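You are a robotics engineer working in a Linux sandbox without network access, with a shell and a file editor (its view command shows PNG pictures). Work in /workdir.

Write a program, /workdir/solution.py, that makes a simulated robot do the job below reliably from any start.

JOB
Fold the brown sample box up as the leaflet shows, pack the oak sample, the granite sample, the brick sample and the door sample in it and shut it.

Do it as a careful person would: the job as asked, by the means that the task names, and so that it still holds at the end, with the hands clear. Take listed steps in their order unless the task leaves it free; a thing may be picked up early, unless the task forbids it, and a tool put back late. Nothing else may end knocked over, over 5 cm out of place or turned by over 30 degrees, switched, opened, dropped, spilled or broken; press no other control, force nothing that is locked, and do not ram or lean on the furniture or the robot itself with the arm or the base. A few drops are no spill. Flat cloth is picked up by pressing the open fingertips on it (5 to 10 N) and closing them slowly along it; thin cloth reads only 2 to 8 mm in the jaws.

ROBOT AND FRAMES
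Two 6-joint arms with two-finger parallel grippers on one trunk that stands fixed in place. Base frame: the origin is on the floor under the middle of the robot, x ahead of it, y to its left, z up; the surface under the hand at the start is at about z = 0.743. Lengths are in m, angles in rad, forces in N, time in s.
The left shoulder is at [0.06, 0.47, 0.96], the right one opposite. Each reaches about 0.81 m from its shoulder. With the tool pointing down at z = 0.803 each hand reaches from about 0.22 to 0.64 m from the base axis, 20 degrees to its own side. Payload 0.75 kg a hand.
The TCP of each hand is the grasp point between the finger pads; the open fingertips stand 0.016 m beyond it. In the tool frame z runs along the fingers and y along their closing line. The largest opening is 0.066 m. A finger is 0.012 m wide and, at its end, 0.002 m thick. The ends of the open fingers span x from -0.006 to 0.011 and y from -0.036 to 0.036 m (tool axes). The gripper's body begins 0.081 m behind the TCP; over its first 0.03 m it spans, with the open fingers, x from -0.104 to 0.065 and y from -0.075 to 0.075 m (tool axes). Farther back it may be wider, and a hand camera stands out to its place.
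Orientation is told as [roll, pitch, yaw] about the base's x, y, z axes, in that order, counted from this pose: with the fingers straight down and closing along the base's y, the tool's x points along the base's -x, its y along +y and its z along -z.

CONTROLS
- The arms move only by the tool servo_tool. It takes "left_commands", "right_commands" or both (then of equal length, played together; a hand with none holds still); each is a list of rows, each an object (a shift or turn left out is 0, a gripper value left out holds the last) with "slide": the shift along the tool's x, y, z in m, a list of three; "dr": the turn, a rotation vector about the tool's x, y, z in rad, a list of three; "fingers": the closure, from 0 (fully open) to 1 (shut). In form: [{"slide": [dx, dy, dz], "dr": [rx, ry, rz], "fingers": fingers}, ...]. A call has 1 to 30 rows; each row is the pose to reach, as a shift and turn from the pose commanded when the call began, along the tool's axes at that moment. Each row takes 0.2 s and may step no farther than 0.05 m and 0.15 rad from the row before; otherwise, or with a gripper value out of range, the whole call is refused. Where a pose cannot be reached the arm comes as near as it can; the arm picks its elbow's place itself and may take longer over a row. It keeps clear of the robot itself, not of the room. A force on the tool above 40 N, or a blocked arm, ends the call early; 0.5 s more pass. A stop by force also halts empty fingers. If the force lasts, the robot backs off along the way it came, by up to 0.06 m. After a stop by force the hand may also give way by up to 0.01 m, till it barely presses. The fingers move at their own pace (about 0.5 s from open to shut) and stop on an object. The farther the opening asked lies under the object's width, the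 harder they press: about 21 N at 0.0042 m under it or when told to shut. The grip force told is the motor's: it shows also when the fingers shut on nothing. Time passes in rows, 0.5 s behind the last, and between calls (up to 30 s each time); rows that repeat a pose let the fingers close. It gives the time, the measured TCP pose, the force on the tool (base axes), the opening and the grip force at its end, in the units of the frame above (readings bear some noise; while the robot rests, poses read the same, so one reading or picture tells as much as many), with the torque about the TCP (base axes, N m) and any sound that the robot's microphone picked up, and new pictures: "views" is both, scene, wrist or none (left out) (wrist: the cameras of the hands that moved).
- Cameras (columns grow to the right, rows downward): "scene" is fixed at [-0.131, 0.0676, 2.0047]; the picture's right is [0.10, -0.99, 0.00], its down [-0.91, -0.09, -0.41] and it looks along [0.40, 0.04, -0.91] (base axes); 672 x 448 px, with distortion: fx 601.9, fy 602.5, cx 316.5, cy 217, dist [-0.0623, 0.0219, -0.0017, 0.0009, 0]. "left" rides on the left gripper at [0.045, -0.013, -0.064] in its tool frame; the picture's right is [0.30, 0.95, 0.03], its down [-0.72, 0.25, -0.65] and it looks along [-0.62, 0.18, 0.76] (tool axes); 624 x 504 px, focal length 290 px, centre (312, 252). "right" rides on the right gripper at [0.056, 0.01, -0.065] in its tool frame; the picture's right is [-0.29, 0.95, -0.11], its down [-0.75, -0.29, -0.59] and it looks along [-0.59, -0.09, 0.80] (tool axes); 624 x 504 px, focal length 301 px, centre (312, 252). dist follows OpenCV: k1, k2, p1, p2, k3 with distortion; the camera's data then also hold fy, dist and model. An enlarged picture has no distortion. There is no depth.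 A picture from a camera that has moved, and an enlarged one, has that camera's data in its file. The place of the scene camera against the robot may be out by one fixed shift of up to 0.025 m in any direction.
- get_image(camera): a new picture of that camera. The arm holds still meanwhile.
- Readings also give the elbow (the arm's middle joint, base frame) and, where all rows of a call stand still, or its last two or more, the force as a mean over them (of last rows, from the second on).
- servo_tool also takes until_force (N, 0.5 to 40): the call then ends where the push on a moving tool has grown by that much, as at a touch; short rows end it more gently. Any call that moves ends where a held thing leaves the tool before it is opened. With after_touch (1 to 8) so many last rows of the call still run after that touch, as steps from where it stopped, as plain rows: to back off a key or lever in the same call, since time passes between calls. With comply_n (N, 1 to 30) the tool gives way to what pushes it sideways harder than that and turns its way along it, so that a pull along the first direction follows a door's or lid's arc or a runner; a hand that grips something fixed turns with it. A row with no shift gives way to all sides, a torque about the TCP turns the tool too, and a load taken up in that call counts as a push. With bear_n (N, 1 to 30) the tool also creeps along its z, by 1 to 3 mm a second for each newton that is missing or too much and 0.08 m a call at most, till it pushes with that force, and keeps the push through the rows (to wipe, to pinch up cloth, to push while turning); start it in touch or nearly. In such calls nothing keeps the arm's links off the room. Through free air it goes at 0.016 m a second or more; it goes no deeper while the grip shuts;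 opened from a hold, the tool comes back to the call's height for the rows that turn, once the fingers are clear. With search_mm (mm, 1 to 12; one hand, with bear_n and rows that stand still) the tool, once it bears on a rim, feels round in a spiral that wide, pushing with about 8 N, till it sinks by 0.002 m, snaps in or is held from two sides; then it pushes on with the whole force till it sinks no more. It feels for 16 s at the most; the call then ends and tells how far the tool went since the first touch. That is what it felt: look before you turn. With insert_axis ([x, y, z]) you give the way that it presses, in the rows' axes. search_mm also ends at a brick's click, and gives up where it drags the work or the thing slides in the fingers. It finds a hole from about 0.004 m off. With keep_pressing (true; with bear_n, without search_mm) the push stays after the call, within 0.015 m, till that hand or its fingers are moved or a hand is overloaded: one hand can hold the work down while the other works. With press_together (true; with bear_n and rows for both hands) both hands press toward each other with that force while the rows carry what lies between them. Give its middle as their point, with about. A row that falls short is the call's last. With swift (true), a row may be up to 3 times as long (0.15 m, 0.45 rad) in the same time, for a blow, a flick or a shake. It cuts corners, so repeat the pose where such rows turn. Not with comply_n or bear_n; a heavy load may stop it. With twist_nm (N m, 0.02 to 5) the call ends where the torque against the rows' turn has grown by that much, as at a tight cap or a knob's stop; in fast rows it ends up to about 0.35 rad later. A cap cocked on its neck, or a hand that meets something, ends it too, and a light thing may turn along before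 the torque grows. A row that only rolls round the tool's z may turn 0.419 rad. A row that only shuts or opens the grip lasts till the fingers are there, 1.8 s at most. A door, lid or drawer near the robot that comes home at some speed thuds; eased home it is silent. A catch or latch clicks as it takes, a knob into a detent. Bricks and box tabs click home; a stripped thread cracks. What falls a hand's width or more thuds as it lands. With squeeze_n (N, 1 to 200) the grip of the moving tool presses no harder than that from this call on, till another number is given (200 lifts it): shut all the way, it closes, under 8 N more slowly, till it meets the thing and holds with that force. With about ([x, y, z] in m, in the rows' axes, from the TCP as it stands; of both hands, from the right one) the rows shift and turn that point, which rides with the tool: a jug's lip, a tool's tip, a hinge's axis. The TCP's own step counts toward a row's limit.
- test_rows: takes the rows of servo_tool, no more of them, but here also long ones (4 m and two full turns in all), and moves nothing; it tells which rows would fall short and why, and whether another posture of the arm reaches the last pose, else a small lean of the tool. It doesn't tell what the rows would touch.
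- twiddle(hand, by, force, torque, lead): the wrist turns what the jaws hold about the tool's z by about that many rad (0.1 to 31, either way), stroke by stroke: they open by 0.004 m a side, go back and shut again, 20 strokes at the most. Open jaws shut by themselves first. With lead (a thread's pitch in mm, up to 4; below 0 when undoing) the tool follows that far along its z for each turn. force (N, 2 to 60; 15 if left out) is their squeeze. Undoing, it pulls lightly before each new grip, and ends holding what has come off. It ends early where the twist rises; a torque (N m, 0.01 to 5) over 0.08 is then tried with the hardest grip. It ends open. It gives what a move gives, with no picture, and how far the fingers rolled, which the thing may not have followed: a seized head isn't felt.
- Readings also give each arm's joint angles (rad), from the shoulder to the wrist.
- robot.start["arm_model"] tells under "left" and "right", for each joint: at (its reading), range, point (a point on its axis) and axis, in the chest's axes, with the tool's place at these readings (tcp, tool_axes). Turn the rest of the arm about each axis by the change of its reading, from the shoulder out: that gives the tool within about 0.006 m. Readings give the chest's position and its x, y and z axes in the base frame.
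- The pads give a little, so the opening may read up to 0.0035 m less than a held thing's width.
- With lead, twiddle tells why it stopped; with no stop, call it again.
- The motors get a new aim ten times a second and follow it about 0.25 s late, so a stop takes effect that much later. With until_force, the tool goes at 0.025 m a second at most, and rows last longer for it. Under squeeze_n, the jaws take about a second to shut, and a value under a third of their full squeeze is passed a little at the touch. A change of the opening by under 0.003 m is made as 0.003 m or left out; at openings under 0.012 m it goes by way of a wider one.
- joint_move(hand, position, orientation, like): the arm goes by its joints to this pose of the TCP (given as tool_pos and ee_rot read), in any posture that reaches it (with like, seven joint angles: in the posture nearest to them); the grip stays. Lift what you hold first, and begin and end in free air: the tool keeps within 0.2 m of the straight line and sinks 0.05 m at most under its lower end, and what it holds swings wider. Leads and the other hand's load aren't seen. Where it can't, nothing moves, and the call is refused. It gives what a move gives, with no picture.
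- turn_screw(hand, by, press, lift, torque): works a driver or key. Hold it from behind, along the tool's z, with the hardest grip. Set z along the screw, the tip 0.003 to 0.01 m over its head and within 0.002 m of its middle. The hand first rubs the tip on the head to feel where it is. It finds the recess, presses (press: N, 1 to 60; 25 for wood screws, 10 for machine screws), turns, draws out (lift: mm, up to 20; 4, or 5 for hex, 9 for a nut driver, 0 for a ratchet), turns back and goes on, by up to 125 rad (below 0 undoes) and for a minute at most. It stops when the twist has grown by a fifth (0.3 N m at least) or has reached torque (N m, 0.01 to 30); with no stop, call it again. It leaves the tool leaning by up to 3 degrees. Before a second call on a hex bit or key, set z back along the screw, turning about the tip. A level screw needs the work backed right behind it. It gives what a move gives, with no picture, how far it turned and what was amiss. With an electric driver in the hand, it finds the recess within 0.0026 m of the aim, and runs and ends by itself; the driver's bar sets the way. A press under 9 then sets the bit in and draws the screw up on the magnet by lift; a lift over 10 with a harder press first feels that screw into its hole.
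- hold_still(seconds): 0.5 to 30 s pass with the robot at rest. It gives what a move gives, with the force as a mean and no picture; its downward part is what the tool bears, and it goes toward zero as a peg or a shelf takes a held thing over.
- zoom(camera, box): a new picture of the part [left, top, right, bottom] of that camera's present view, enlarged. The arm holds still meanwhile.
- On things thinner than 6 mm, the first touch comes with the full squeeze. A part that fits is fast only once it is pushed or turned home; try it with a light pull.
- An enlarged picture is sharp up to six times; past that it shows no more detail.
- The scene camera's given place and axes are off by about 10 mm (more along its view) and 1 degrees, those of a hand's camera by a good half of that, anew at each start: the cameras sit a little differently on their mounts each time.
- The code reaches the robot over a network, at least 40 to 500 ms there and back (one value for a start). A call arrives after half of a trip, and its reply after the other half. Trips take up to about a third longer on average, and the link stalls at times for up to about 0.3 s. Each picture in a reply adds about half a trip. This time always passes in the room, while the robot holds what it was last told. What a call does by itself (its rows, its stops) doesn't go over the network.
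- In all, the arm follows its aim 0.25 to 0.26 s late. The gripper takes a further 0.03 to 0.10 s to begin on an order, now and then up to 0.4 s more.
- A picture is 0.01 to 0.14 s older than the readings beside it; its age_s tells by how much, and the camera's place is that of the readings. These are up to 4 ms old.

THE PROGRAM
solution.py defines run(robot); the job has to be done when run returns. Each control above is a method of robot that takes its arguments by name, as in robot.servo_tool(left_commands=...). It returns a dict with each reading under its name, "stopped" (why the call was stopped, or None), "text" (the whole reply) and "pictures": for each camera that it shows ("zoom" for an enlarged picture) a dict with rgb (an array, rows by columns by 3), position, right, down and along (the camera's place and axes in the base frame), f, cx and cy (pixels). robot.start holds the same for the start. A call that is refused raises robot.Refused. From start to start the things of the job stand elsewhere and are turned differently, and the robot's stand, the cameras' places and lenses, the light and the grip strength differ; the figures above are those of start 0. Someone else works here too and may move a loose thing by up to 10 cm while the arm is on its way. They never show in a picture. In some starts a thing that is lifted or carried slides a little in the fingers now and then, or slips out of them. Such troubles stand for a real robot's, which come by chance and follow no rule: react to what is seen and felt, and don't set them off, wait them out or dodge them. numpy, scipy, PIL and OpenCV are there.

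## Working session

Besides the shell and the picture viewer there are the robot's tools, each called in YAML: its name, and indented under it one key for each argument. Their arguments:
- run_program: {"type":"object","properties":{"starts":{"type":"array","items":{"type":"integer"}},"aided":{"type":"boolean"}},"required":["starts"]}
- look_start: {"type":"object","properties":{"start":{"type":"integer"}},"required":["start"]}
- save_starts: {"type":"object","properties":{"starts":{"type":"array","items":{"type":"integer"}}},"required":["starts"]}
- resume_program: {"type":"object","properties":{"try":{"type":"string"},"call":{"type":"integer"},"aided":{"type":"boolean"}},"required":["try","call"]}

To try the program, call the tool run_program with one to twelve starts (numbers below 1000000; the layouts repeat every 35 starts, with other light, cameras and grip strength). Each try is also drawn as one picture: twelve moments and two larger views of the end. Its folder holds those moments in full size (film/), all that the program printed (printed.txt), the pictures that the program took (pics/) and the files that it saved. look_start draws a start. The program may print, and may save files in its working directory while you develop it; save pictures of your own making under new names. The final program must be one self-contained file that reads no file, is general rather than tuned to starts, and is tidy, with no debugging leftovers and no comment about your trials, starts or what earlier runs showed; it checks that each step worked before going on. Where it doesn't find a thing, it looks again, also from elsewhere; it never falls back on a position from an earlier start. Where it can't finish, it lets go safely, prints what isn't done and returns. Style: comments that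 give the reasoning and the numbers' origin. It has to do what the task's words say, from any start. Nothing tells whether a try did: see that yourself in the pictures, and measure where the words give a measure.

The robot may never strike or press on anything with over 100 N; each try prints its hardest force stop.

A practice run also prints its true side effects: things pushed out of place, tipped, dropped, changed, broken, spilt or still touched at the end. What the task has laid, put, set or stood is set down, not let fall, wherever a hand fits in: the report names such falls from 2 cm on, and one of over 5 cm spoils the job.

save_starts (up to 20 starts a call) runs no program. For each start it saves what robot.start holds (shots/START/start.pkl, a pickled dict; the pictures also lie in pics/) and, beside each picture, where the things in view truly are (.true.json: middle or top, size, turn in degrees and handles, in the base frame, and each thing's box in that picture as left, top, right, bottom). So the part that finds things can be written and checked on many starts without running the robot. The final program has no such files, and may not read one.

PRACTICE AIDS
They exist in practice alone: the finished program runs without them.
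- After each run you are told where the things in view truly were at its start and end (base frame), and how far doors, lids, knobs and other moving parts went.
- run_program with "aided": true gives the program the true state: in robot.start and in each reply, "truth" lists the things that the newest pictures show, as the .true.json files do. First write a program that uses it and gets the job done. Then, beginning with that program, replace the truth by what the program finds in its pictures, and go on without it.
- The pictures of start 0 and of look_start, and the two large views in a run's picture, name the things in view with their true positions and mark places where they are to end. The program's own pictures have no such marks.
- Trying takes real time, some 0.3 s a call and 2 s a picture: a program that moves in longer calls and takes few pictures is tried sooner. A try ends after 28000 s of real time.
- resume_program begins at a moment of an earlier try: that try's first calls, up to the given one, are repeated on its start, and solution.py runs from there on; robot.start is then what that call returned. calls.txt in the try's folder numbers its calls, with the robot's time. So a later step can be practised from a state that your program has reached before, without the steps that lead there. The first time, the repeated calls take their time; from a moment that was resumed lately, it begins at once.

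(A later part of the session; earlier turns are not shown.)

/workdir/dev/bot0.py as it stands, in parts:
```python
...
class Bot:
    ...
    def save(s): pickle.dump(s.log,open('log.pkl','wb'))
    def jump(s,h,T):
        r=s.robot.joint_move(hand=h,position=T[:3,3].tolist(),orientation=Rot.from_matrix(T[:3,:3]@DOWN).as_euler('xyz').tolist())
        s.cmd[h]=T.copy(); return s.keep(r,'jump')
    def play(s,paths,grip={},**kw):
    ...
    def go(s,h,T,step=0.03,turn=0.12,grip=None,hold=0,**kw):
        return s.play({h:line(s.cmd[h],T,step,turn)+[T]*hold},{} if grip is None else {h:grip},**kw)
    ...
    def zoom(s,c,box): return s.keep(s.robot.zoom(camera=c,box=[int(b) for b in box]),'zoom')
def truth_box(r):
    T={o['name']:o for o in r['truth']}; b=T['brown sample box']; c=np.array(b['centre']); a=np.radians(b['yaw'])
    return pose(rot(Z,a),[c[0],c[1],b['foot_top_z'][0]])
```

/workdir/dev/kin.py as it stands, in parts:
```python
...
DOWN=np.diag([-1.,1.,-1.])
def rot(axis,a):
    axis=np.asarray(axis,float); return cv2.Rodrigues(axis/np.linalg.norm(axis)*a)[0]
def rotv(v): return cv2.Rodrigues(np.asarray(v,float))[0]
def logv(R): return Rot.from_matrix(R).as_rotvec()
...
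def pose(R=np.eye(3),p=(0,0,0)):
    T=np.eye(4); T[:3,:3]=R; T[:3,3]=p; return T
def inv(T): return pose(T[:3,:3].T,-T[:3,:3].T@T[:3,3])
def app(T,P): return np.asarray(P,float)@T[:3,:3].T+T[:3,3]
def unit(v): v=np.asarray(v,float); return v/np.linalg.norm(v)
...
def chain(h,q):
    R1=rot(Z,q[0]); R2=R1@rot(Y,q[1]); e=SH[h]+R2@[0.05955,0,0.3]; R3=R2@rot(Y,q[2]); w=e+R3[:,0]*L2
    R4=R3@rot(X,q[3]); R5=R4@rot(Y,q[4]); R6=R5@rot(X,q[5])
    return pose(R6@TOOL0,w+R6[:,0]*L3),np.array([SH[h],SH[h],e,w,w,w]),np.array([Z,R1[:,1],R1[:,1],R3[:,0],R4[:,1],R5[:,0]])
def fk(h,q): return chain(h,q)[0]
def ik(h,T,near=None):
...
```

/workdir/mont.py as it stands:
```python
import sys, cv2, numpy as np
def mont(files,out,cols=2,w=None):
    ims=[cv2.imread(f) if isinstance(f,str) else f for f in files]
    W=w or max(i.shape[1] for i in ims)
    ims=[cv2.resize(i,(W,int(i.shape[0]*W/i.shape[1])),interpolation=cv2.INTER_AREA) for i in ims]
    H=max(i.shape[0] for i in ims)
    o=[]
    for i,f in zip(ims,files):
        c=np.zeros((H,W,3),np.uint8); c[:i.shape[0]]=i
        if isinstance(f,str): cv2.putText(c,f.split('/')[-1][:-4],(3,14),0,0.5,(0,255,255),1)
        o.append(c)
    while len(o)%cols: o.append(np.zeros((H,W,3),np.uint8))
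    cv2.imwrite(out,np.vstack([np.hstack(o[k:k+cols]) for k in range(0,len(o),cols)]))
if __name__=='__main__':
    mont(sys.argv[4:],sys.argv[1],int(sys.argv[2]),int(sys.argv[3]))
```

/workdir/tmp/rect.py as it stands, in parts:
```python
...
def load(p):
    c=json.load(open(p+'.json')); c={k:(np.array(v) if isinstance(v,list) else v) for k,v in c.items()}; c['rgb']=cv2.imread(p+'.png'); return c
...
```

View /workdir/tmp/a.png

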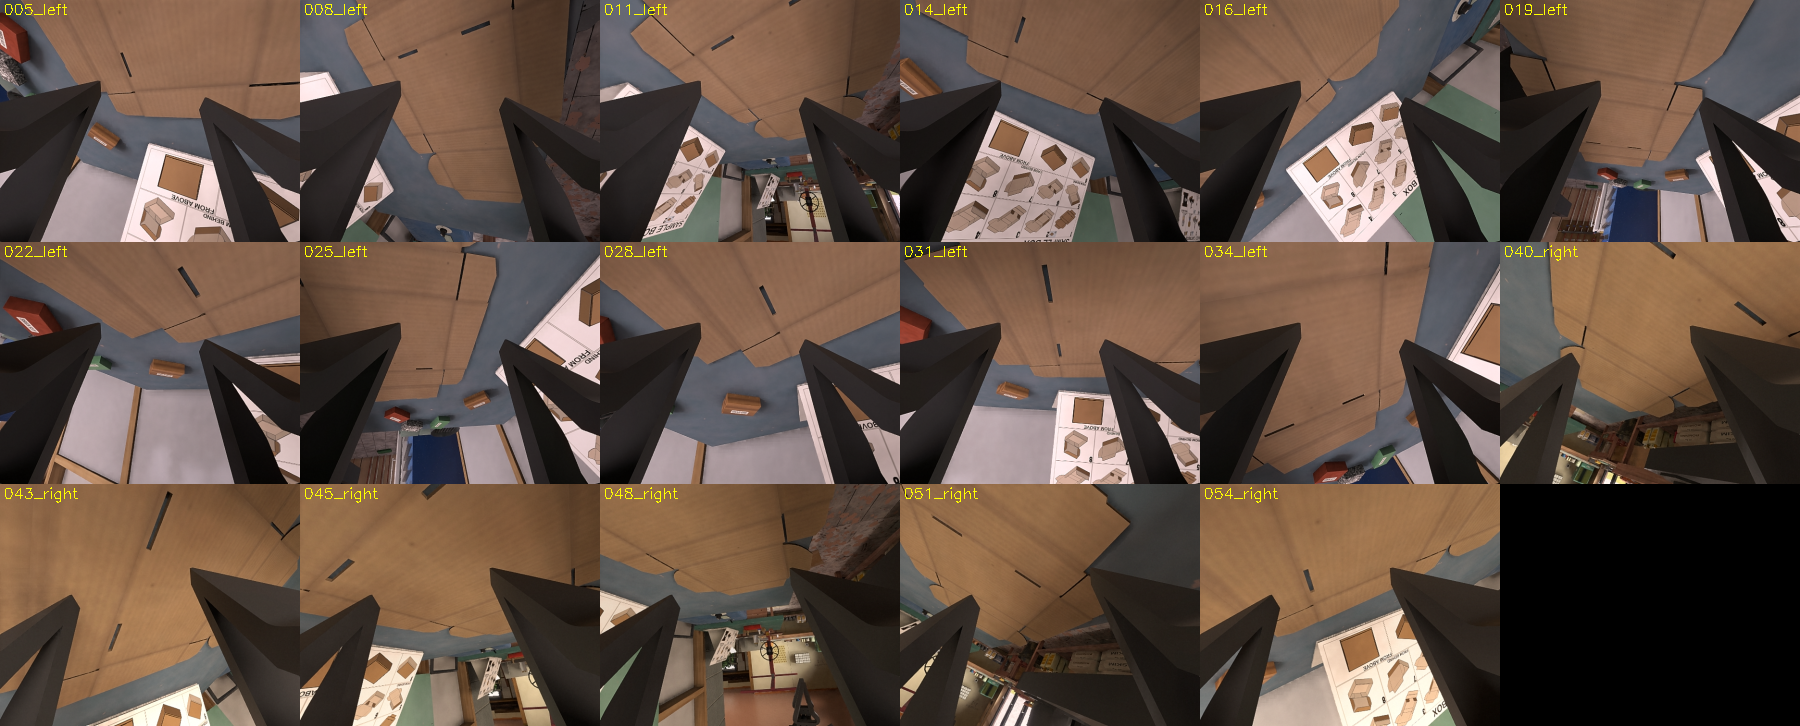

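```bash
cd /workdir; cat > dev/vis0.py <<'E'
from kin import *
from scipy import ndimage as ndi
HALF=[(0,-196),(36,-196),(38,-199),(69,-199),(71,-196),(91,-196),(94,-143.5),(94,-136.5),(98.3,-136.5),(98.3,-87),(96.5,-81.5),(96.5,-78.3),(100,-78.3),(100,-138.2),(140,-138.2),(150,-118.2),(150,-78.3),(152,-78.3),(152,78.3),(150,78.3),(150,116.8),(140,136.8),(100,136.8),(100,78.3),(96.5,78.3),(97,136.6),(93,136.6),(93,142),(102,143.6),(111.4,149.9),(120.4,160),(130.1,174.5),(139.4,192.8),(139.4,262.8),(93,281.2),(93,288.2),(87.5,288.6),(76,334.4),(0,334.4)]
OUT=np.array(HALF[1:-1]+[(-x,y) for x,y in HALF[-2:0:-1]])/1000
SLOT=[np.array([(a,-77.7),(a,-73.2),(b,-73.2),(b,-77.7)])/1000 for a,b in ((35,71.5),(-71.5,-35))]
def samples(step=0.004):
    P=[];N=[]
    for poly in [OUT]+SLOT:
        for a,b in zip(poly,np.roll(poly,-1,0)):
            L=np.linalg.norm(b-a); n=max(1,int(L/step)); d=(b-a)/L
            if L<0.003: continue
            for k in range(n): P.append([*(a+(b-a)*(k+.5)/n),0.003]); N.append([d[1],-d[0],0])
    return np.array(P),np.array(N)
SP,SN=samples()
def cam_pose(c):
    R=np.stack([c['right'],c['down'],c['along']],1); U,_,V=np.linalg.svd(R); return pose(U@V,c['position'])
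def pix(c,Pc):
    z=np.maximum(Pc[...,2],1e-4); x=Pc[...,0]/z; y=Pc[...,1]/z
    if c.get('dist') is not None:
        k1,k2,p1,p2,k3=c['dist']; r2=np.minimum(x*x+y*y,2); g=1+k1*r2+k2*r2**2+k3*r2**3
        x,y=x*g+2*p1*x*y+p2*(r2+2*x*x),y*g+p1*(r2+2*y*y)+2*p2*x*y
    return np.stack([c['cx']+c['f']*x-.5,c['cy']+c.get('fy',c['f'])*y-.5],-1)
def decode(c):
    c=dict(c); c['rgb']=cv2.imdecode(c['rgb'],1); return c
def chroma(rgb):
    f=cv2.GaussianBlur(rgb.astype(np.float32),(0,0),0.8)+6; return (f[...,0]-f[...,2])/f.sum(-1), f
def fit_flat(c,CB,iters=(40,30,20,12,8,5,4,3)):
    """CB: box->camera"""
    ch,f=chroma(c['rgb']); H,W=ch.shape
    g=f[...,0]-f[...,2]
    m=np.zeros((H,W),np.uint8)
    G=np.stack(np.meshgrid(np.arange(-.09,.09,.005),np.arange(-.18,.3,.005),[.003]),-1).reshape(-1,3)
    u=pix(c,app(CB,G)).astype(int); u=u[(u[:,0]>=0)&(u[:,0]<W)&(u[:,1]>=0)&(u[:,1]<H)]
    card=np.percentile(ch[u[:,1],u[:,0]],70); lum=np.percentile(f.sum(-1)[u[:,1],u[:,0]],70)
    CB0=CB.copy()
    for R in iters:
        Pc=app(CB,SP); uv=pix(c,Pc); t=pix(c,app(CB,SP+1e-4*np.cross(Z,SN)))-uv; n=pix(c,app(CB,SP+1e-4*SN))-uv
        t/=np.linalg.norm(t,axis=1)[:,None]+1e-12; n-=t*(n*t).sum(1)[:,None]; n/=np.linalg.norm(n,axis=1)[:,None]+1e-12
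        ok=(Pc[:,2]>0.03)&(uv[:,0]>3)&(uv[:,0]<W-4)&(uv[:,1]>3)&(uv[:,1]<H-4)
        s=np.arange(-R-2,R+2.01,0.5); q=uv[:,None]+s[None,:,None]*n[:,None]
        pr=ndi.map_coordinates(g,[q[...,1],q[...,0]],order=1,mode='nearest'); pc=ndi.map_coordinates(ch,[q[...,1],q[...,0]],order=1,mode='nearest')
        d=(pr[:,2:-6]-pr[:,6:-2])*(pc[:,:-8]>0.6*card)*(1-0.5*(s[4:-4]/R)**2)
        k=d.argmax(1); i=np.arange(len(k)); ok&=d[i,k]>0.2*card*lum; kk=np.clip(k,1,d.shape[1]-2)
        a,b_,c_=d[i,kk-1],d[i,kk],d[i,kk+1]; off=s[4:-4][kk]+0.5*np.clip(0.5*(a-c_)/(a-2*b_+c_-1e-9),-1,1)
        tgt=(uv+off[:,None]*n)[ok]; nn=n[ok]; P=SP[ok]
        for it in range(6):
            Pc=app(CB,P); u0=pix(c,Pc); r=((tgt-u0)*nn).sum(1)
            D=np.stack([((pix(c,Pc+1e-5*e)-u0)*nn).sum(1)/1e-5 for e in np.eye(3)],1)
            J=np.hstack([D,np.cross(Pc,D)]); w=1/(1+(r/max(0.6,R/6))**2)**2
            A=J.T@(J*w[:,None])+np.diag([1e4]*3+[1e2]*3); x=np.linalg.solve(A,J.T@(w*r)); CB=pose(rotv(x[3:]),x[:3])@CB
    return CB,dict(n=int((np.abs(r)<1).sum()),m=len(r),sd=np.sqrt(np.diag(np.linalg.inv(A))),tgt=tgt,r=r,A=A)
def draw(c,CB,col=(0,255,0),im=None):
    im=c['rgb'][...,::-1].copy() if im is None else im
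    Pc=app(CB,SP)
    for u in pix(c,Pc[Pc[:,2]>0.02]):
        if np.abs(u).max()<5000: cv2.circle(im,(int(round(u[0])),int(round(u[1]))),1,col,-1)
    return im
E
cat > tmp/err.py <<'E'
import sys; sys.path[:0]=['dev','.']
from vis0 import *; from bot0 import truth_box; from mont import mont
L=pickle.load(open(sys.argv[1]+'/log.pkl','rb')); B=truth_box(L[0]); ims=[]; out=[]
for k,e in enumerate(L):
    for h in ('left','right'):
        if h in e['pictures']:
            c=decode(e['pictures'][h]); C=cam_pose(c); CB,info=fit_flat(c,inv(C)@B)
            Ct=B@inv(CB); T=e['read'][h]; Tt=Ct@inv(C)@T; q=ik(h,T)
            print(k,h[0],info['n'],info['m'],np.round(q,2),'dp',np.round((Tt[:3,3]-T[:3,3])*1e3,1),'dr',np.round(np.degrees(logv(Tt[:3,:3]@T[:3,:3].T)),1),'sd',np.round(info['sd'][:3].max()*1e3,1),'dq',np.round(1e3*(q-ik(h,e['cmd'][h]))))
            ims.append(draw(c,CB,im=draw(c,inv(C)@B,(0,0,255)))); out.append((h,T,C,Ct,info,e['cmd'][h]))
mont(ims[::3],'tmp/a.png',4,450); pickle.dump(out,open(sys.argv[1]+'/fits.pkl','wb'))
E
python3 tmp/err.py runs/004_start11
```

```text
0 l 234 243 [-0.76  0.33 -0.14  0.    1.4  -0.76] dp [12.5 -3.2 -5.2] dr [ 3.6 -2.  -3.3] sd 1.0 dq [0. 0. 0. 0. 0. 0.]
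0 r 60 101 [ 0.88  0.16 -0.22 -0.    1.64  0.88] dp [-152.9  148.6  -43.2] dr [-20.5 -23.5  -2.5] sd 4.5 dq [0. 0. 0. 0. 0. 0.]
3 l 25 25 [-0.59  0.36  0.54  0.78  0.83 -0.42] dp [ 94.2   2.6 -68.2] dr [23.5 19.8 17.1] sd 8.8 dq [-11.  -1.  -2. -14.  11.   2.]
4 l 156 157 [-0.54  0.49  0.05 -0.52  0.83  0.14] dp [ 1.9 -9.7 -5.8] dr [ 3.2 -1.1 -5. ] sd 0.7 dq [ -5.  -1.  19.  11.   7. -11.]
5 l 188 189 [-0.6   0.15  0.76  0.58  0.36 -0.28] dp [  6.9 -13.5  -1.8] dr [ 3.6 -0.4 -5.3] sd 0.9 dq [-1. 17.  4. -3.  9.  4.]
6 l 77 121 [-0.92  0.35  0.14  0.04  0.8  -2.07] dp [-36.    3.6 -31.9] dr [  4.5 -14.4  -3.1] sd 1.2 dq [ 1.  6. 16. -1. -1.  5.]
7 l 74 74 [-0.42  0.29  0.37 -0.08  0.47 -1.45] dp [ 7.7  0.9 -4.2] dr [ 3.1 -1.4 -5.4] sd 3.9 dq [ -2.  10. -15.   6.  28.  -5.]
8 l 288 293 [-0.99  1.04 -1.03  0.26  1.73 -1.89] dp [10.8  5.5  3.2] dr [ 3.2 -2.8 -2.2] sd 0.5 dq [ -2. -21.  76.  -5. -38. -14.]
9 l 243 268 [-0.64  0.17  0.63 -0.6   0.51 -0.85] dp [ 4.2 -1.6 -7.2] dr [ 2.4 -1.7 -5.9] sd 0.3 dq [ 4. 24. -7. 10. 15. -6.]
10 l 189 192 [-0.87  0.57 -0.29  0.16  1.19 -1.29] dp [13.  -1.4 -2.1] dr [ 3.7 -2.8 -3.5] sd 1.1 dq [-1.  6. 18. -5. -5. -6.]
11 l 167 168 [-0.78  0.07  0.65  0.62  0.9  -1.7 ] dp [18.  -3.8  6.1] dr [ 3.6 -1.8 -4.7] sd 1.7 dq [ 1. 18. -2. -5.  8.  9.]
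12 l 145 145 [-0.95  0.28  0.33  0.64  1.22 -0.7 ] dp [ 15.7 -10.4   2.5] dr [ 3.3 -1.6 -4.1] sd 3.7 dq [ 1.  5. 14. -5. -4. -3.]
13 l 208 211 [-0.52  0.48  0.04 -0.51  0.79 -1.13] dp [ 5.5 -0.5 -9.8] dr [ 3.4 -1.7 -4.7] sd 0.9 dq [-2.  3.  5.  6.  2.  2.]
14 l 310 315 [-0.21  0.32  0.25 -0.3   0.96  1.44] dp [-5.9 -9.5 -2.8] dr [ 3.8  0.8 -5. ] sd 0.5 dq [-2. 29. -0.  0.  3. -1.]
15 l 95 97 [-0.85  0.69 -0.44 -0.02  0.91  0.28] dp [ -0.4 -11.4  -4.6] dr [ 4.5 -2.  -3.6] sd 2.4 dq [ 1. 14.  7. -5.  6.  5.]
16 l 130 132 [-0.8   0.58  0.08 -0.26  0.37  0.19] dp [ -2.3 -13.6  -3.9] dr [ 3.6 -1.7 -5.1] sd 0.8 dq [-3. 39. -5.  2.  8.  1.]
17 l 234 237 [-0.81  0.34  0.37  0.28  0.99 -0.25] dp [ 9.1 -9.1 -3.5] dr [ 3.4 -1.3 -4.5] sd 0.6 dq [  2.  28.   4.   4. -11.  -4.]
18 l 217 217 [-0.49  0.33  0.13 -0.07  0.9   1.08] dp [-3.  -9.7 -4.2] dr [ 4.5 -0.1 -4.4] sd 0.9 dq [ 8.  9. 13. -3. -5.  7.]
19 l 82 86 [-0.71  0.64 -0.03 -0.22  0.45 -0.93] dp [ 5.6 -6.1 -4.3] dr [ 4.1 -2.1 -4.8] sd 1.0 dq [ -1.   7.   9.   7.  11. -10.]
20 l 132 135 [-0.86  0.83 -0.55  0.03  1.18 -0.22] dp [ 5.9 -7.8 -4.3] dr [ 3.7 -2.2 -3.4] sd 0.9 dq [ 3.  5. 22. -2. -9.  1.]
21 l 213 214 [-0.38  0.13  0.49 -0.06  0.72  0.61] dp [  1.8 -12.1  -2.5] dr [ 4.   0.5 -4.8] sd 1.1 dq [-4. 30. -2.  5. -1. -7.]
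22 l 163 165 [-1.02  0.49  0.18  0.29  0.62 -0.99] dp [ 8.6 -8.1 -1.5] dr [ 3.  -2.7 -4.8] sd 0.4 dq [ 2.  6. 15. -5. -0.  5.]
23 l 107 107 [-0.52  0.43 -0.01  0.32  1.19 -1.56] dp [14.3  3.5  5.5] dr [ 3.5 -0.9 -3.9] sd 2.0 dq [-1. -1. 22. -1. -8.  1.]
24 l 210 214 [-0.75  0.51  0.26  0.46  0.58  0.64] dp [-1.9 -8.9 -3. ] dr [ 4.3 -0.9 -4.7] sd 0.4 dq [ 2. -1.  9.  6. -0. -9.]
27 r 173 174 [ 0.95  0.87 -0.42  0.43  0.54  0.27] dp [ 8.5 -5.3  3.8] dr [ 3.   3.1 -2.7] sd 0.5 dq [-3.  6. 18. -6. 11.  4.]
28 r 297 297 [ 0.97  0.92 -0.71 -0.    0.92 -1.37] dp [ 5.4 -5.9  2. ] dr [ 2.1  3.2 -2. ] sd 0.4 dq [-4. 29. -8.  1. 11.  3.]
29 r 214 216 [ 1.08  1.1  -1.19  0.09  1.26  0.12] dp [-0.4 -5.7  3.1] dr [ 2.4  4.2 -0.3] sd 0.5 dq [ -2.  34. -35.  -3.  28.  -1.]
30 r 220 223 [ 0.87  0.92 -0.41  0.52  0.83 -0.14] dp [ 4.9 -2.6  6.5] dr [ 3.1  2.9 -2.9] sd 0.3 dq [ -3.  47. -15.  -6.  12.   5.]
31 r 322 324 [ 0.69  0.82 -0.6   0.48  1.06 -1.05] dp [ 5.  -4.7  7.4] dr [ 3.3  2.4 -1.8] sd 0.4 dq [ 2. 39. 13. -4. -0.  5.]
32 r 165 168 [ 1.04  0.91 -0.42 -0.    0.57 -0.15] dp [ 4.1 -6.7  0.7] dr [ 1.9  3.4 -3.3] sd 0.9 dq [ 0.  4. 20.  4.  3. -8.]
33 r 317 317 [ 0.92  0.54  0.    0.36  0.73 -0.83] dp [ 4.2 -3.8  4.2] dr [ 2.3  2.9 -3.1] sd 0.3 dq [  3.  30.  12.   0. -12.  -0.]
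34 r 214 215 [ 1.1   0.79 -0.39  0.26  0.53 -0.62] dp [ 8.5 -7.8  2.9] dr [ 1.7  3.4 -2.7] sd 0.6 dq [ 5.  5. 24.  2. -3. -0.]
35 r 267 271 [ 1.05  0.37  0.31 -0.29  0.26 -1.08] dp [ 9.2 -9.6  0.9] dr [ 1.2  2.6 -4.1] sd 0.4 dq [ 1. 32.  2.  5.  1. -1.]
36 r 279 282 [ 0.97  0.51  0.28  0.4   0.25 -1.78] dp [11.3 -9.   2.4] dr [ 1.2  1.9 -4.5] sd 0.4 dq [ -1.   9.  11.   8.  -3. -11.]
37 r 248 253 [0.83 0.42 0.17 0.56 0.55 0.34] dp [ 5.8 -2.1  3.5] dr [ 3.3  2.3 -3.3] sd 0.8 dq [ 2. 32. 14. -8.  0.  8.]
38 r 133 135 [ 1.08  0.83 -0.29 -0.47  0.48  1.23] dp [ 5.3 -8.2 -3.3] dr [ 2.3  3.5 -2.7] sd 0.9 dq [-2.  6. 19.  8. -4. -7.]
```

View /workdir/tmp/a.png

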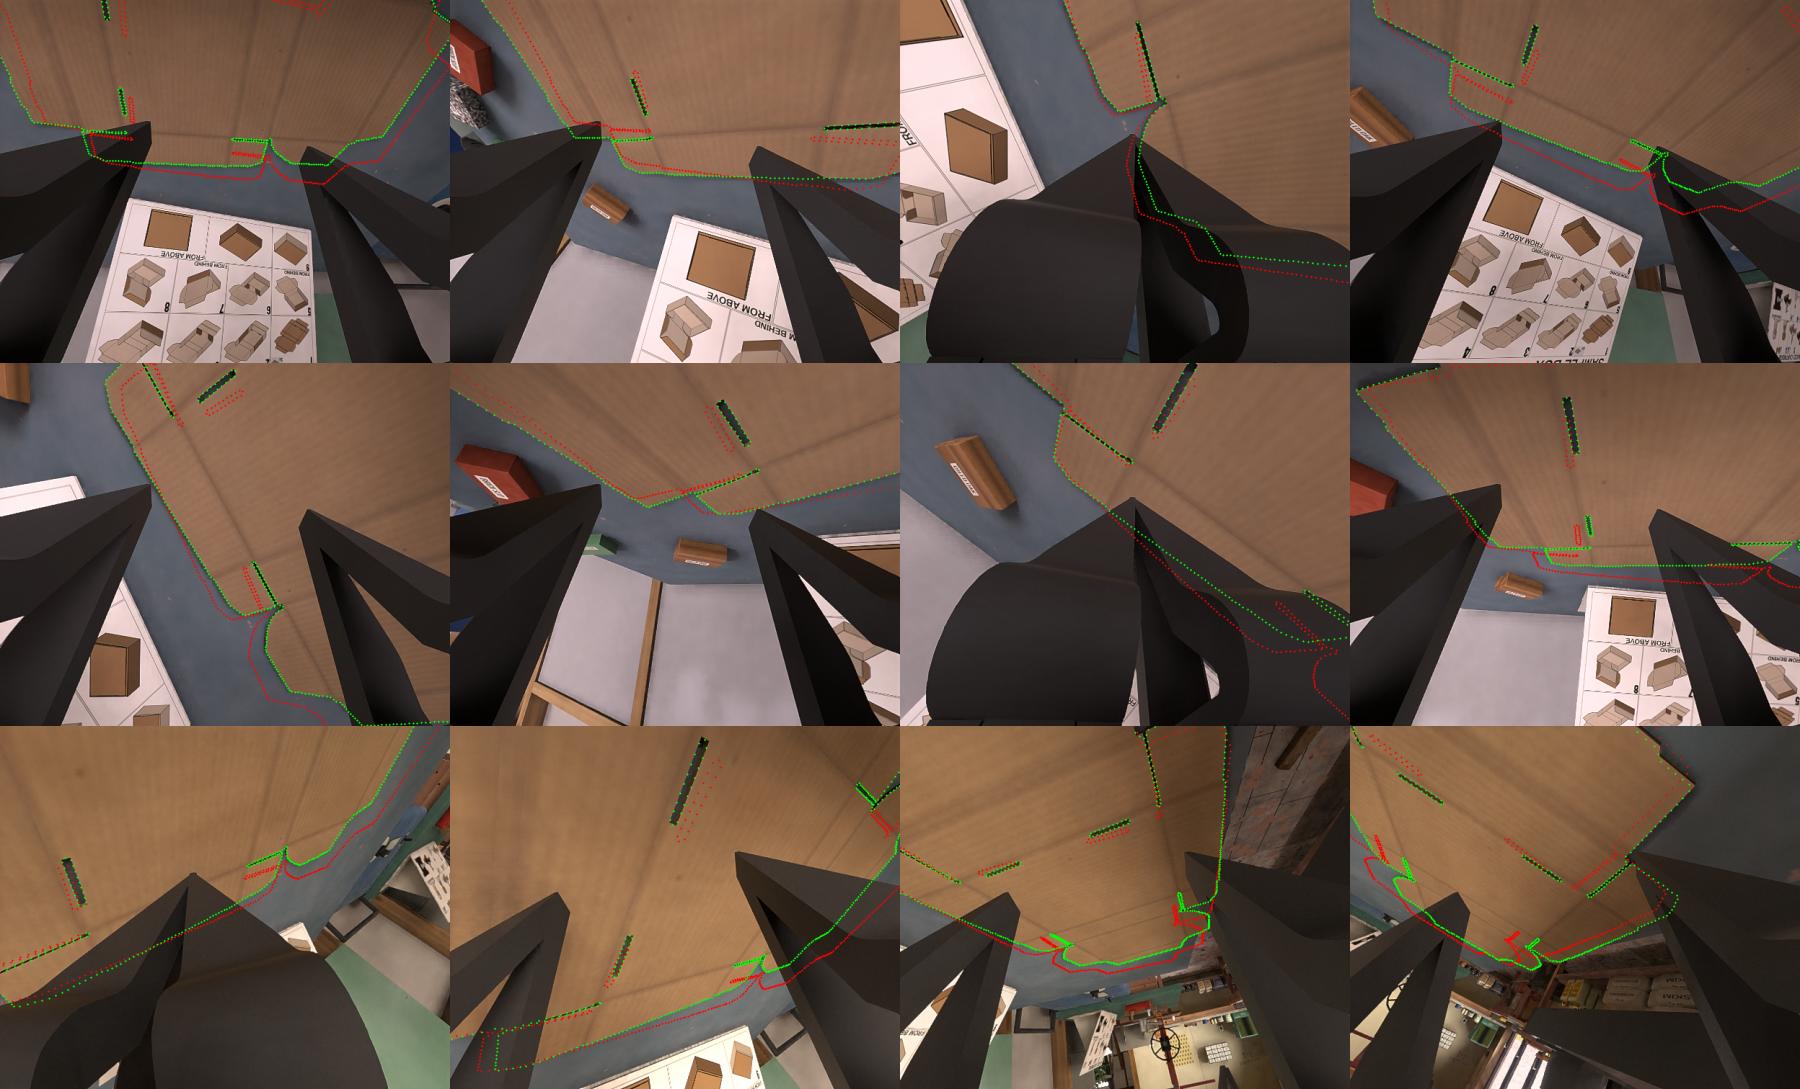

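```bash
cd /workdir; cat > tmp/cal.py <<'E'
import sys; sys.path[:0]=['dev','.']
from vis0 import *
from scipy.optimize import least_squares
np.set_printoptions(precision=1,suppress=True,linewidth=200)
F=pickle.load(open(sys.argv[1]+'/fits.pkl','rb'))
def grav(h,q):
    T,P,A=chain(h,q)
    ms=[(0.79,P[1]+(P[2]-P[1])*0.7,1),(0.73,P[2]+(P[3]-P[2])*0.62,2),(0.115,P[3]+0.047*T[:3,2],4),(0.85,P[3]+0.11*T[:3,2]-0.012*T[:3,0],5)]
    return np.array([sum(np.cross(c-P[j],[0,0,-9.81*m])@A[j] for m,c,l in ms if l>=j) for j in range(6)])
for h in SH:
    D=[f for f in F if f[0]==h and f[4]['n']>100 and f[4]['n']>0.85*f[4]['m']]
    Q=[ik(h,d[1]) for d in D]; G=[grav(h,q) for q in Q]
    def res(x,raw=False):
        o=[]
        for (h_,T,C,Ct,info,cmd),q,g in zip(D,Q,G):
            M=inv(T)@C; P=pose(rotv(x[21:24]),x[18:21])@fk(h,q+x[:6]+x[12:18]*g)@M@pose(rotv(x[9:12]),x[6:9]); E=inv(P)@Ct
            e=np.r_[E[:3,3],logv(E[:3,:3])]
            if raw:
                E2=Ct@inv(M); P2=P@inv(M); o.append(np.r_[(E2[:3,3]-P2[:3,3])*1e3,np.degrees(logv(E2[:3,:3]@P2[:3,:3].T))])
            else: o.append(np.linalg.cholesky(np.linalg.inv(np.linalg.inv(info['A'])+np.diag([0.0005]*3+[0.002]*3)**2)).T@e)
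        return np.array(o) if raw else np.r_[np.ravel(o),x/sig]
    for name,sig in (('off+cam',np.r_[[.05]*6,[.005]*3,[.01]*3,[1e-6]*6,[.0005]*3,1e-6,1e-6,.005]),('+sag',np.r_[[.05]*6,[.005]*3,[.01]*3,[.02]*6,[.0005]*3,1e-6,1e-6,.005]),('+base',np.r_[[.05]*6,[.005]*3,[.01]*3,[.02]*6,[.05]*3,[.05]*3])):
        s=least_squares(res,np.zeros(24),x_scale=sig); r=res(s.x,True); print(h,name,round(s.cost),s.x*1e3,'\n  rms',np.sqrt((r**2).mean(0)))
        if name=='+sag': print(r.T)
E
python3 tmp/cal.py runs/004_start11
```

```text
left off+cam 115 [-14.6   8.7  -5.7  74.1  22.3  17.8  -5.1   4.6   6.2   2.1  -7.4  -3.5   0.    0.   -0.    0.   -0.   -0.   -0.1  -1.7   0.2   0.   -0.   -8.7] 
  rms [0.7 1.1 1.2 0.2 0.3 0.2]
left +sag 113 [-14.3   2.9   2.2  74.4  22.6  17.4  -5.1   4.5   6.4   1.9  -7.4  -3.7  -0.    0.5  -1.7   2.6   0.9   2.7  -0.   -1.8   0.1   0.   -0.   -9.5] 
  rms [0.7 1.1 1.2 0.2 0.3 0.2]
[[-0.8  0.2  0.9 -1.1 -0.9 -0.8 -0.8  0.5  0.6 -0.2  0.6 -1.2 -0.3 -0.2 -0.5 -0.1 -0.2 -0. ]
 [-1.3 -0.8 -0.5  1.1 -0.3 -0.1 -1.   0.5 -0.8 -1.4  0.6 -1.5 -1.3  0.3 -2.2  1.2 -0.3  1.9]
 [-1.9  0.4 -0.4  0.7 -0.6 -1.8 -0.8 -0.8  0.1  2.1 -0.6 -1.3  0.8  0.   1.1 -1.4  2.3  1.7]
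 [ 0.1  0.   0.1 -0.1  0.   0.2  0.1  0.   0.1  0.1  0.2  0.2  0.3  0.2  0.2 -0.  -0.5  0.3]
 [-0.1 -0.2 -0.  -0.1 -0.5 -0.5 -0.1  0.2 -0.3 -0.  -0.2 -0.4  0.1 -0.3  0.2 -0.3  0.   0.1]
 [-0.1  0.2  0.1  0.   0.  -0.   0.1 -0.1  0.2  0.1  0.3  0.3  0.1  0.2  0.3  0.  -0.1  0.2]]
left +base 57 [ -9.9  13.5  -5.4  68.2  19.5  18.9  -4.8   4.2   7.2   3.  -10.3  -5.9  -0.   -0.5   1.6   6.2   2.1  -3.1   8.4   1.9  -1.7   4.6 -10.9 -13.7] 
  rms [0.7 0.8 0.8 0.1 0.2 0.1]
right off+cam 33 [-25.   -1.7  -0.5  83.   -5.  -17.4  -0.6  -1.4  -2.1  11.    4.5   3.2   0.   -0.   -0.    0.    0.    0.   -0.1  -0.6  -0.    0.   -0.   -6. ] 
  rms [0.8 0.8 0.8 0.1 0.1 0.1]
right +sag 33 [-24.9  -0.9  -0.4  83.   -5.5 -17.5  -0.6  -1.4  -2.1  11.    4.5   3.2   0.   -0.1  -0.1   0.3   1.3   5.9  -0.1  -0.6   0.    0.   -0.   -6.2] 
  rms [0.8 0.8 0.8 0.1 0.1 0.1]
[[ 1.4 -0.1 -0.7 -0.5  0.  -1.6 -0.3 -0.3  0.3  0.3  1.   1.2]
 [ 0.2  0.4 -1.8 -0.   0.7  0.7 -0.1 -1.3 -0.2 -1.   0.7 -0.3]
 [-0.9  0.2  0.1 -0.2  0.5  0.1  0.4  0.5  0.6  0.5 -1.9 -1.2]
 [ 0.1 -0.   0.1 -0.   0.  -0.1 -0.  -0.   0.  -0.1  0.1  0.1]
 [ 0.   0.   0.1 -0.  -0.  -0.1  0.  -0.   0.1 -0.1 -0.2 -0.1]
 [ 0.   0.  -0.1  0.1  0.  -0.4  0.   0.   0.   0.   0.   0.2]]
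right +base 28 [-15.5   7.5  -1.9  83.8  -6.6 -14.1  -0.6  -2.2  -0.5  11.2   4.5   3.5   0.   -0.2  -0.5   2.1   2.    4.5   7.4  -1.3   2.6   1.7  -4.1 -12.1] 
  rms [0.7 0.7 0.8 0.1 0.1 0.1]
```

```bash
cd /workdir; cat >> dev/kin.py <<'E'
def grav(h,q):
    T,P,A=chain(h,q)
    ms=[(0.79,P[1]+(P[2]-P[1])*0.7,1),(0.73,P[2]+(P[3]-P[2])*0.62,2),(0.115,P[3]+0.047*T[:3,2],4),(0.85,P[3]+0.11*T[:3,2]-0.012*T[:3,0],5)]
    return np.array([sum(np.cross(c-P[j],[0,0,-9.81*m])@A[j] for m,c,l in ms if l>=j) for j in range(6)])
E
cat > solution.py <<'E'
import sys; sys.path.insert(0,'/workdir/dev')
from bot0 import *
from vis0 import *
def run(robot):
    b=Bot(robot); B=truth_box(robot.start); rng=np.random.default_rng(1)
    try:
        h='left'
        b.jump('right',pose(DOWN,[0.33,-0.35,1.0]))
        b.jump(h,pose(DOWN,[0.36,0.25,0.98]))
        sc=robot.start['pictures']['scene']; C=cam_pose(sc); p=np.array([0.39,0.30,0.86]); v=unit(p-C[:3,3]); off=np.array([-12,10,-5,72,21,18])/1e3
        z=unit(np.cross(v,X)); z*=-np.sign(z[2]); u=pix(sc,app(inv(C),p-z*0.03))
        for k,(R,g) in enumerate([(np.stack([np.cross(-v,z),-v,z],1),1),(np.stack([-v,np.cross(z,-v),z],1),1),(np.stack([-v,np.cross(z,-v),z],1),0)]):
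            T=fk(h,ik(h,pose(R,p))-off); b.go(h,T,grip=g,hold=3)
            b.zoom('scene',[u[0]-54,u[1]-36,u[0]+54,u[1]+36]); b.zoom('scene',[u[0]-135,u[1]-140,u[0]+135,u[1]+40])
        for h in ('left','right'):
          for p,R in (([0.36,0.25,0.86],DOWN),([0.45,0.1,0.86],DOWN),([0.35,-0.1,0.86],rot(X,-0.8)@DOWN)):
            if h=='right': p=np.array(p)*[1,-1,1]; R=np.diag([1,-1,1])@R@np.diag([1,-1,1])
            if h=='right' and p[1]<-.2: b.jump(h,pose(R,p))
            b.go(h,pose(R,p)); q0=ik(h,b.cmd[h]); cur=0
            for a in (0.06,0.05,0.04,0.03,0.02,0.01,0,-0.01,-0.06,-0.05,-0.04,-0.03,-0.02,-0.01,0,0.01,0.01):
                b.play({h:[fk(h,q0+(cur+(a-cur)*k/4)*np.array([1,1,-1,1,1,1])) for k in range(1,5)]}); cur=a; b.log[-1]['a']=(h,a)
          b.go(h,pose(DOWN,[0.33,0.4 if h=='left' else -0.3,1.0]))
    finally: b.save()
E
```

```text
(no output)
```

run_program:
  starts: [11]
  aided: true

```text
start 11: the program ran to its end; ended at 181 s after 122 calls; force stops 0; side effects: none; picture: runs/005_start11/film.png
truly, at the start (base frame, m): brown sample box middle [0.407, 0.134, 0.733], turned 0.0 degrees; oak sample middle [0.626, -0.083, 0.742], turned 39.0 degrees; brown sample box inside top [0.407, 0.135, 0.734], turned 0.0 degrees; granite sample middle [0.425, -0.229, 0.742], turned -29.0 degrees; brick sample middle [0.386, -0.139, 0.741], turned -52.0 degrees; door sample middle [0.524, -0.229, 0.74], turned -112.0 degrees; brown sample box back wall middle [0.406, 0.243, 0.733], turned to -0.0 degrees (shut 90.0, open 0.0); brown sample box left side middle [0.282, 0.133, 0.733], turned to 0.0 degrees (shut 90.0, open 0.0); brown sample box left back ear middle [0.282, 0.241, 0.733], turned to 0.0 degrees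 (shut 90.0, open 0.0); brown sample box front wall middle [0.407, 0.024, 0.733], turned to -0.0 degrees (shut 90.0, open 0.0); brown sample box right side middle [0.531, 0.134, 0.733], turned to 0.0 degrees (shut 90.0, open 0.0); brown sample box right back ear middle [0.53, 0.241, 0.733], turned to 0.0 degrees (shut 90.0, open 0.0); brown sample box wall top middle [0.407, -0.007, 0.733], turned to -0.0 degrees (shut 90.0, open 0.0); brown sample box left front ear middle [0.283, 0.026, 0.733], turned to -0.0 degrees (shut 90.0, open 0.0); brown sample box lid middle [0.406, 0.347, 0.733], turned to 0.0 degrees (shut 90.0, open 0.0); brown sample box right front ear middle [0.531, 0.026, 0.733], turned to -0.0 degrees (shut 90.0, open 0.0)
truly, at the end (base frame, m): brown sample box middle [0.407, 0.134, 0.733], turned 0.0 degrees; oak sample middle [0.626, -0.083, 0.742], turned 39.0 degrees; brown sample box inside top [0.407, 0.135, 0.734], turned 0.0 degrees; granite sample middle [0.425, -0.229, 0.742], turned -29.0 degrees; brick sample middle [0.386, -0.139, 0.741], turned -52.0 degrees; door sample middle [0.524, -0.229, 0.74], turned -112.0 degrees; brown sample box left lid wing middle [0.293, 0.35, 0.733], turned to 0.0 degrees (shut 90.0, open 0.0); brown sample box lid flap middle [0.406, 0.446, 0.733], turned to 0.0 degrees (shut 90.0, open 0.0); brown sample box lid middle [0.406, 0.347, 0.733], turned to 0.0 degrees (shut 90.0, open 0.0); brown sample box left back ear middle [0.282, 0.241, 0.733], turned to 0.0 degrees (shut 90.0, open 0.0); brown sample box back wall middle [0.406, 0.243, 0.733], turned to -0.0 degrees (shut 90.0, open 0.0); brown sample box right lid wing middle [0.519, 0.351, 0.733], turned to 0.0 degrees (shut 90.0, open 0.0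); brown sample box right back ear middle [0.53, 0.241, 0.733], turned to 0.0 degrees (shut 90.0, open 0.0); brown sample box left side middle [0.282, 0.133, 0.733], turned to 0.0 degrees (shut 90.0, open 0.0); brown sample box inner wall middle [0.407, -0.037, 0.733], turned to -0.0 degrees (shut 90.0, open 0.0); brown sample box wall top middle [0.407, -0.007, 0.733], turned to -0.0 degrees (shut 90.0, open 0.0)
truly, parts that move: brown sample box back wall turns from 90 (shut) to 0 (open) degrees: -0 at the start, -0 to -0 on the way, -0 at the end; brown sample box left side turns from 90 (shut) to 0 (open) degrees: 0 at the start, 0 to 0 on the way, 0 at the end; brown sample box left back ear turns from 90 (shut) to 0 (open) degrees: 0 at the start, 0 to 0 on the way, 0 at the end; brown sample box front wall turns from 90 (shut) to 0 (open) degrees: -0 at the start, -0 to -0 on the way, -0 at the end; brown sample box right side turns from 90 (shut) to 0 (open) degrees: 0 at the start, 0 to 0 on the way, 0 at the end; brown sample box right back ear turns from 90 (shut) to 0 (open) degrees: 0 at the start, 0 to 0 on the way, 0 at the end; brown sample box wall top turns from 90 (shut) to 0 (open) degrees: -0 at the start, -0 to -0 on the way, -0 at the end; brown sample box left front ear turns from 90 (shut) to 0 (open) degrees: -0 at the start, -0 to -0 on the way, -0 at the end
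```

```bash
cd /workdir; R=$(ls -d runs/* | tail -1); python3 mont.py tmp/a.png 2 672 $R/pics/*zoom.png; python3 - $R <<'E'
import sys; sys.path[:0]=['dev','.']
from kin import *
np.set_printoptions(precision=1,suppress=True,linewidth=200)
L=[e for e in pickle.load(open(sys.argv[1]+'/log.pkl','rb')) if 'a' in e]
for k in range(0,len(L),17):
    h=L[k]['a'][0]; print(h,'grav',grav(h,ik(h,L[k]['cmd'][h])))
    print(np.round(np.array([1e3*(ik(h,e['read'][h])-ik(h,e['cmd'][h])) for e in L[k:k+17]]).T).astype(int))
E
```

```text
left grav [ 0.   6.6  3.4 -0.1  0.   0. ]
[[ -5   3   0   3   0   4   0  -1  -1  -6  -3  -3  -2  -5  -1   0   1]
 [ -1  10  20  27  30  28  31  27  25  16   7   6   1   4   5   3   4]
 [ 15   3  -1   1  -2  -1  -3   0  -3   7  16  13  20  13  12  13  12]
 [ -3  -1   1   0   1   1   4   1   4   2  -1  -4  -3  -2  -5   3  -1]
 [ -2   5   5   0   4   4   3   4   4  -5  -4  -2 -13   0  -3  -4  -4]
 [ -5   6  -1   8  -3   4   1  -3   1  -8   0  -3   0  -7   2   0   3]]
left grav [ 0.   9.7  4.  -0.1  0.   0. ]
[[ -1   4   1   0   4   4   5   3  -1  -4  -2  -2  -3  -3  -2  -3  -3]
 [ 18  29  40  42  45  39  45  37  40  26  16  11  11   6   7   4   4]
 [ -1  -7   0  -2  -6   2  -6   4   3  11  12  10   9  15  18  20  20]
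 [ -2  -1   5   3   3  -2   0  -3   0  -2  -3  -5   2  -1  -3  -5  -5]
 [  0   6   3   5   8   4   8  -1   0  -2   0  -2  -3  -7 -11 -11 -11]
 [  2   8   3   4   3   7   9   9   1  -4  -4  -4   0   0   1   1   1]]
left grav [ 0.  10.   4.3  0.3  0.3 -0.1]
[[ -1   6   3   5   4   4   2   2   2  -3   0  -3  -3  -3  -3  -1  -1]
 [  1  11  22  31  41  44  39  40  35  26  16  11   4  10   9  10  10]
 [ 23  13   1  -5  -5  -1   3  -1   6  15  13   6  17  15  12  16  16]
 [  1   2   9  -3   5  -5   4   7   5   4  -7  13  -5 -10   8 -15 -14]
 [ -6   6   7   8   8   2   1   3   3  -2   0   3  -6  -5  -2  -3  -3]
 [ -1   2  -5   8   3   9   3  -3   4  -4   6 -12   2   8 -10  15  14]]
right grav [ 0.   6.6  3.4  0.   0.  -0. ]
[[ -7   3   1   3   5   1   0   4   5  -2  -3   0  -3  -2  -3   0   0]
 [ -2  10  19  29  26  27  27  27  27  18   7   2   0   2   7   1   3]
 [ 22   8   5  -2  -1   0  -2  -3  -2   8  17  15  19  17  11  17  17]
 [  1   5   7   5   1   1   0   1   6  -3  -2  -1  -6  -8  -2 -10 -10]
 [ -6   0   0   5   4   2   3   9   3  -6  -4  -2  -8  -4  -1  -8  -6]
 [-12   1  -5   4   6  -1  -2   7   2  -2   1  -2  -1   3   0   5   7]]
right grav [ 0.   9.7  4.   0.   0.  -0. ]
[[ 2  2  2  1  4  3  4  6  4 -2  0 -3 -5 -2 -1 -2  0]
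 [11 20 30 39 38 41 36 39 40 30 21 10  5  4  6  3  7]
 [ 7  6 -2  0  2 -4  5  1  1 10 17 16 15 16 14 21 18]
 [-8  5  3  5 -1  4 -1  0  1 -4 -3 -7 -4 -3 -6 -4 -5]
 [ 2 -3  8  4  1  6 -4  2 -1  0 -5 -4 -5 -6 -2 -8 -4]
 [ 0 -3  0 -2  4  2  6  7  2 -4  6  2 -5 -3 -3  4  3]]
right grav [ 0.  10.   4.3 -0.3  0.2  0.1]
[[ -5   1   3   5   6   3   4   3   2  -1  -3  -3  -3   0  -2  -3  -3]
 [  8  18  28  37  37  38  38  38  39  28  17   7   9   8   6  11  11]
 [ 14   4  -2   5   6  11   3   2   4  17  14  20  19  14  18   8   8]
 [ -6   0  -2   2   5   9   3   2  -1   0 -10  -4   6  -8  -1 -10 -10]
 [  1   5   7  -2  -2  -7   3   3   2  -5  -2  -5  -5  -5  -6   3   3]
 [ -5   4   6   4  -5 -11   0  -8   3  -4   6   3 -10   3   3   6   6]]
```

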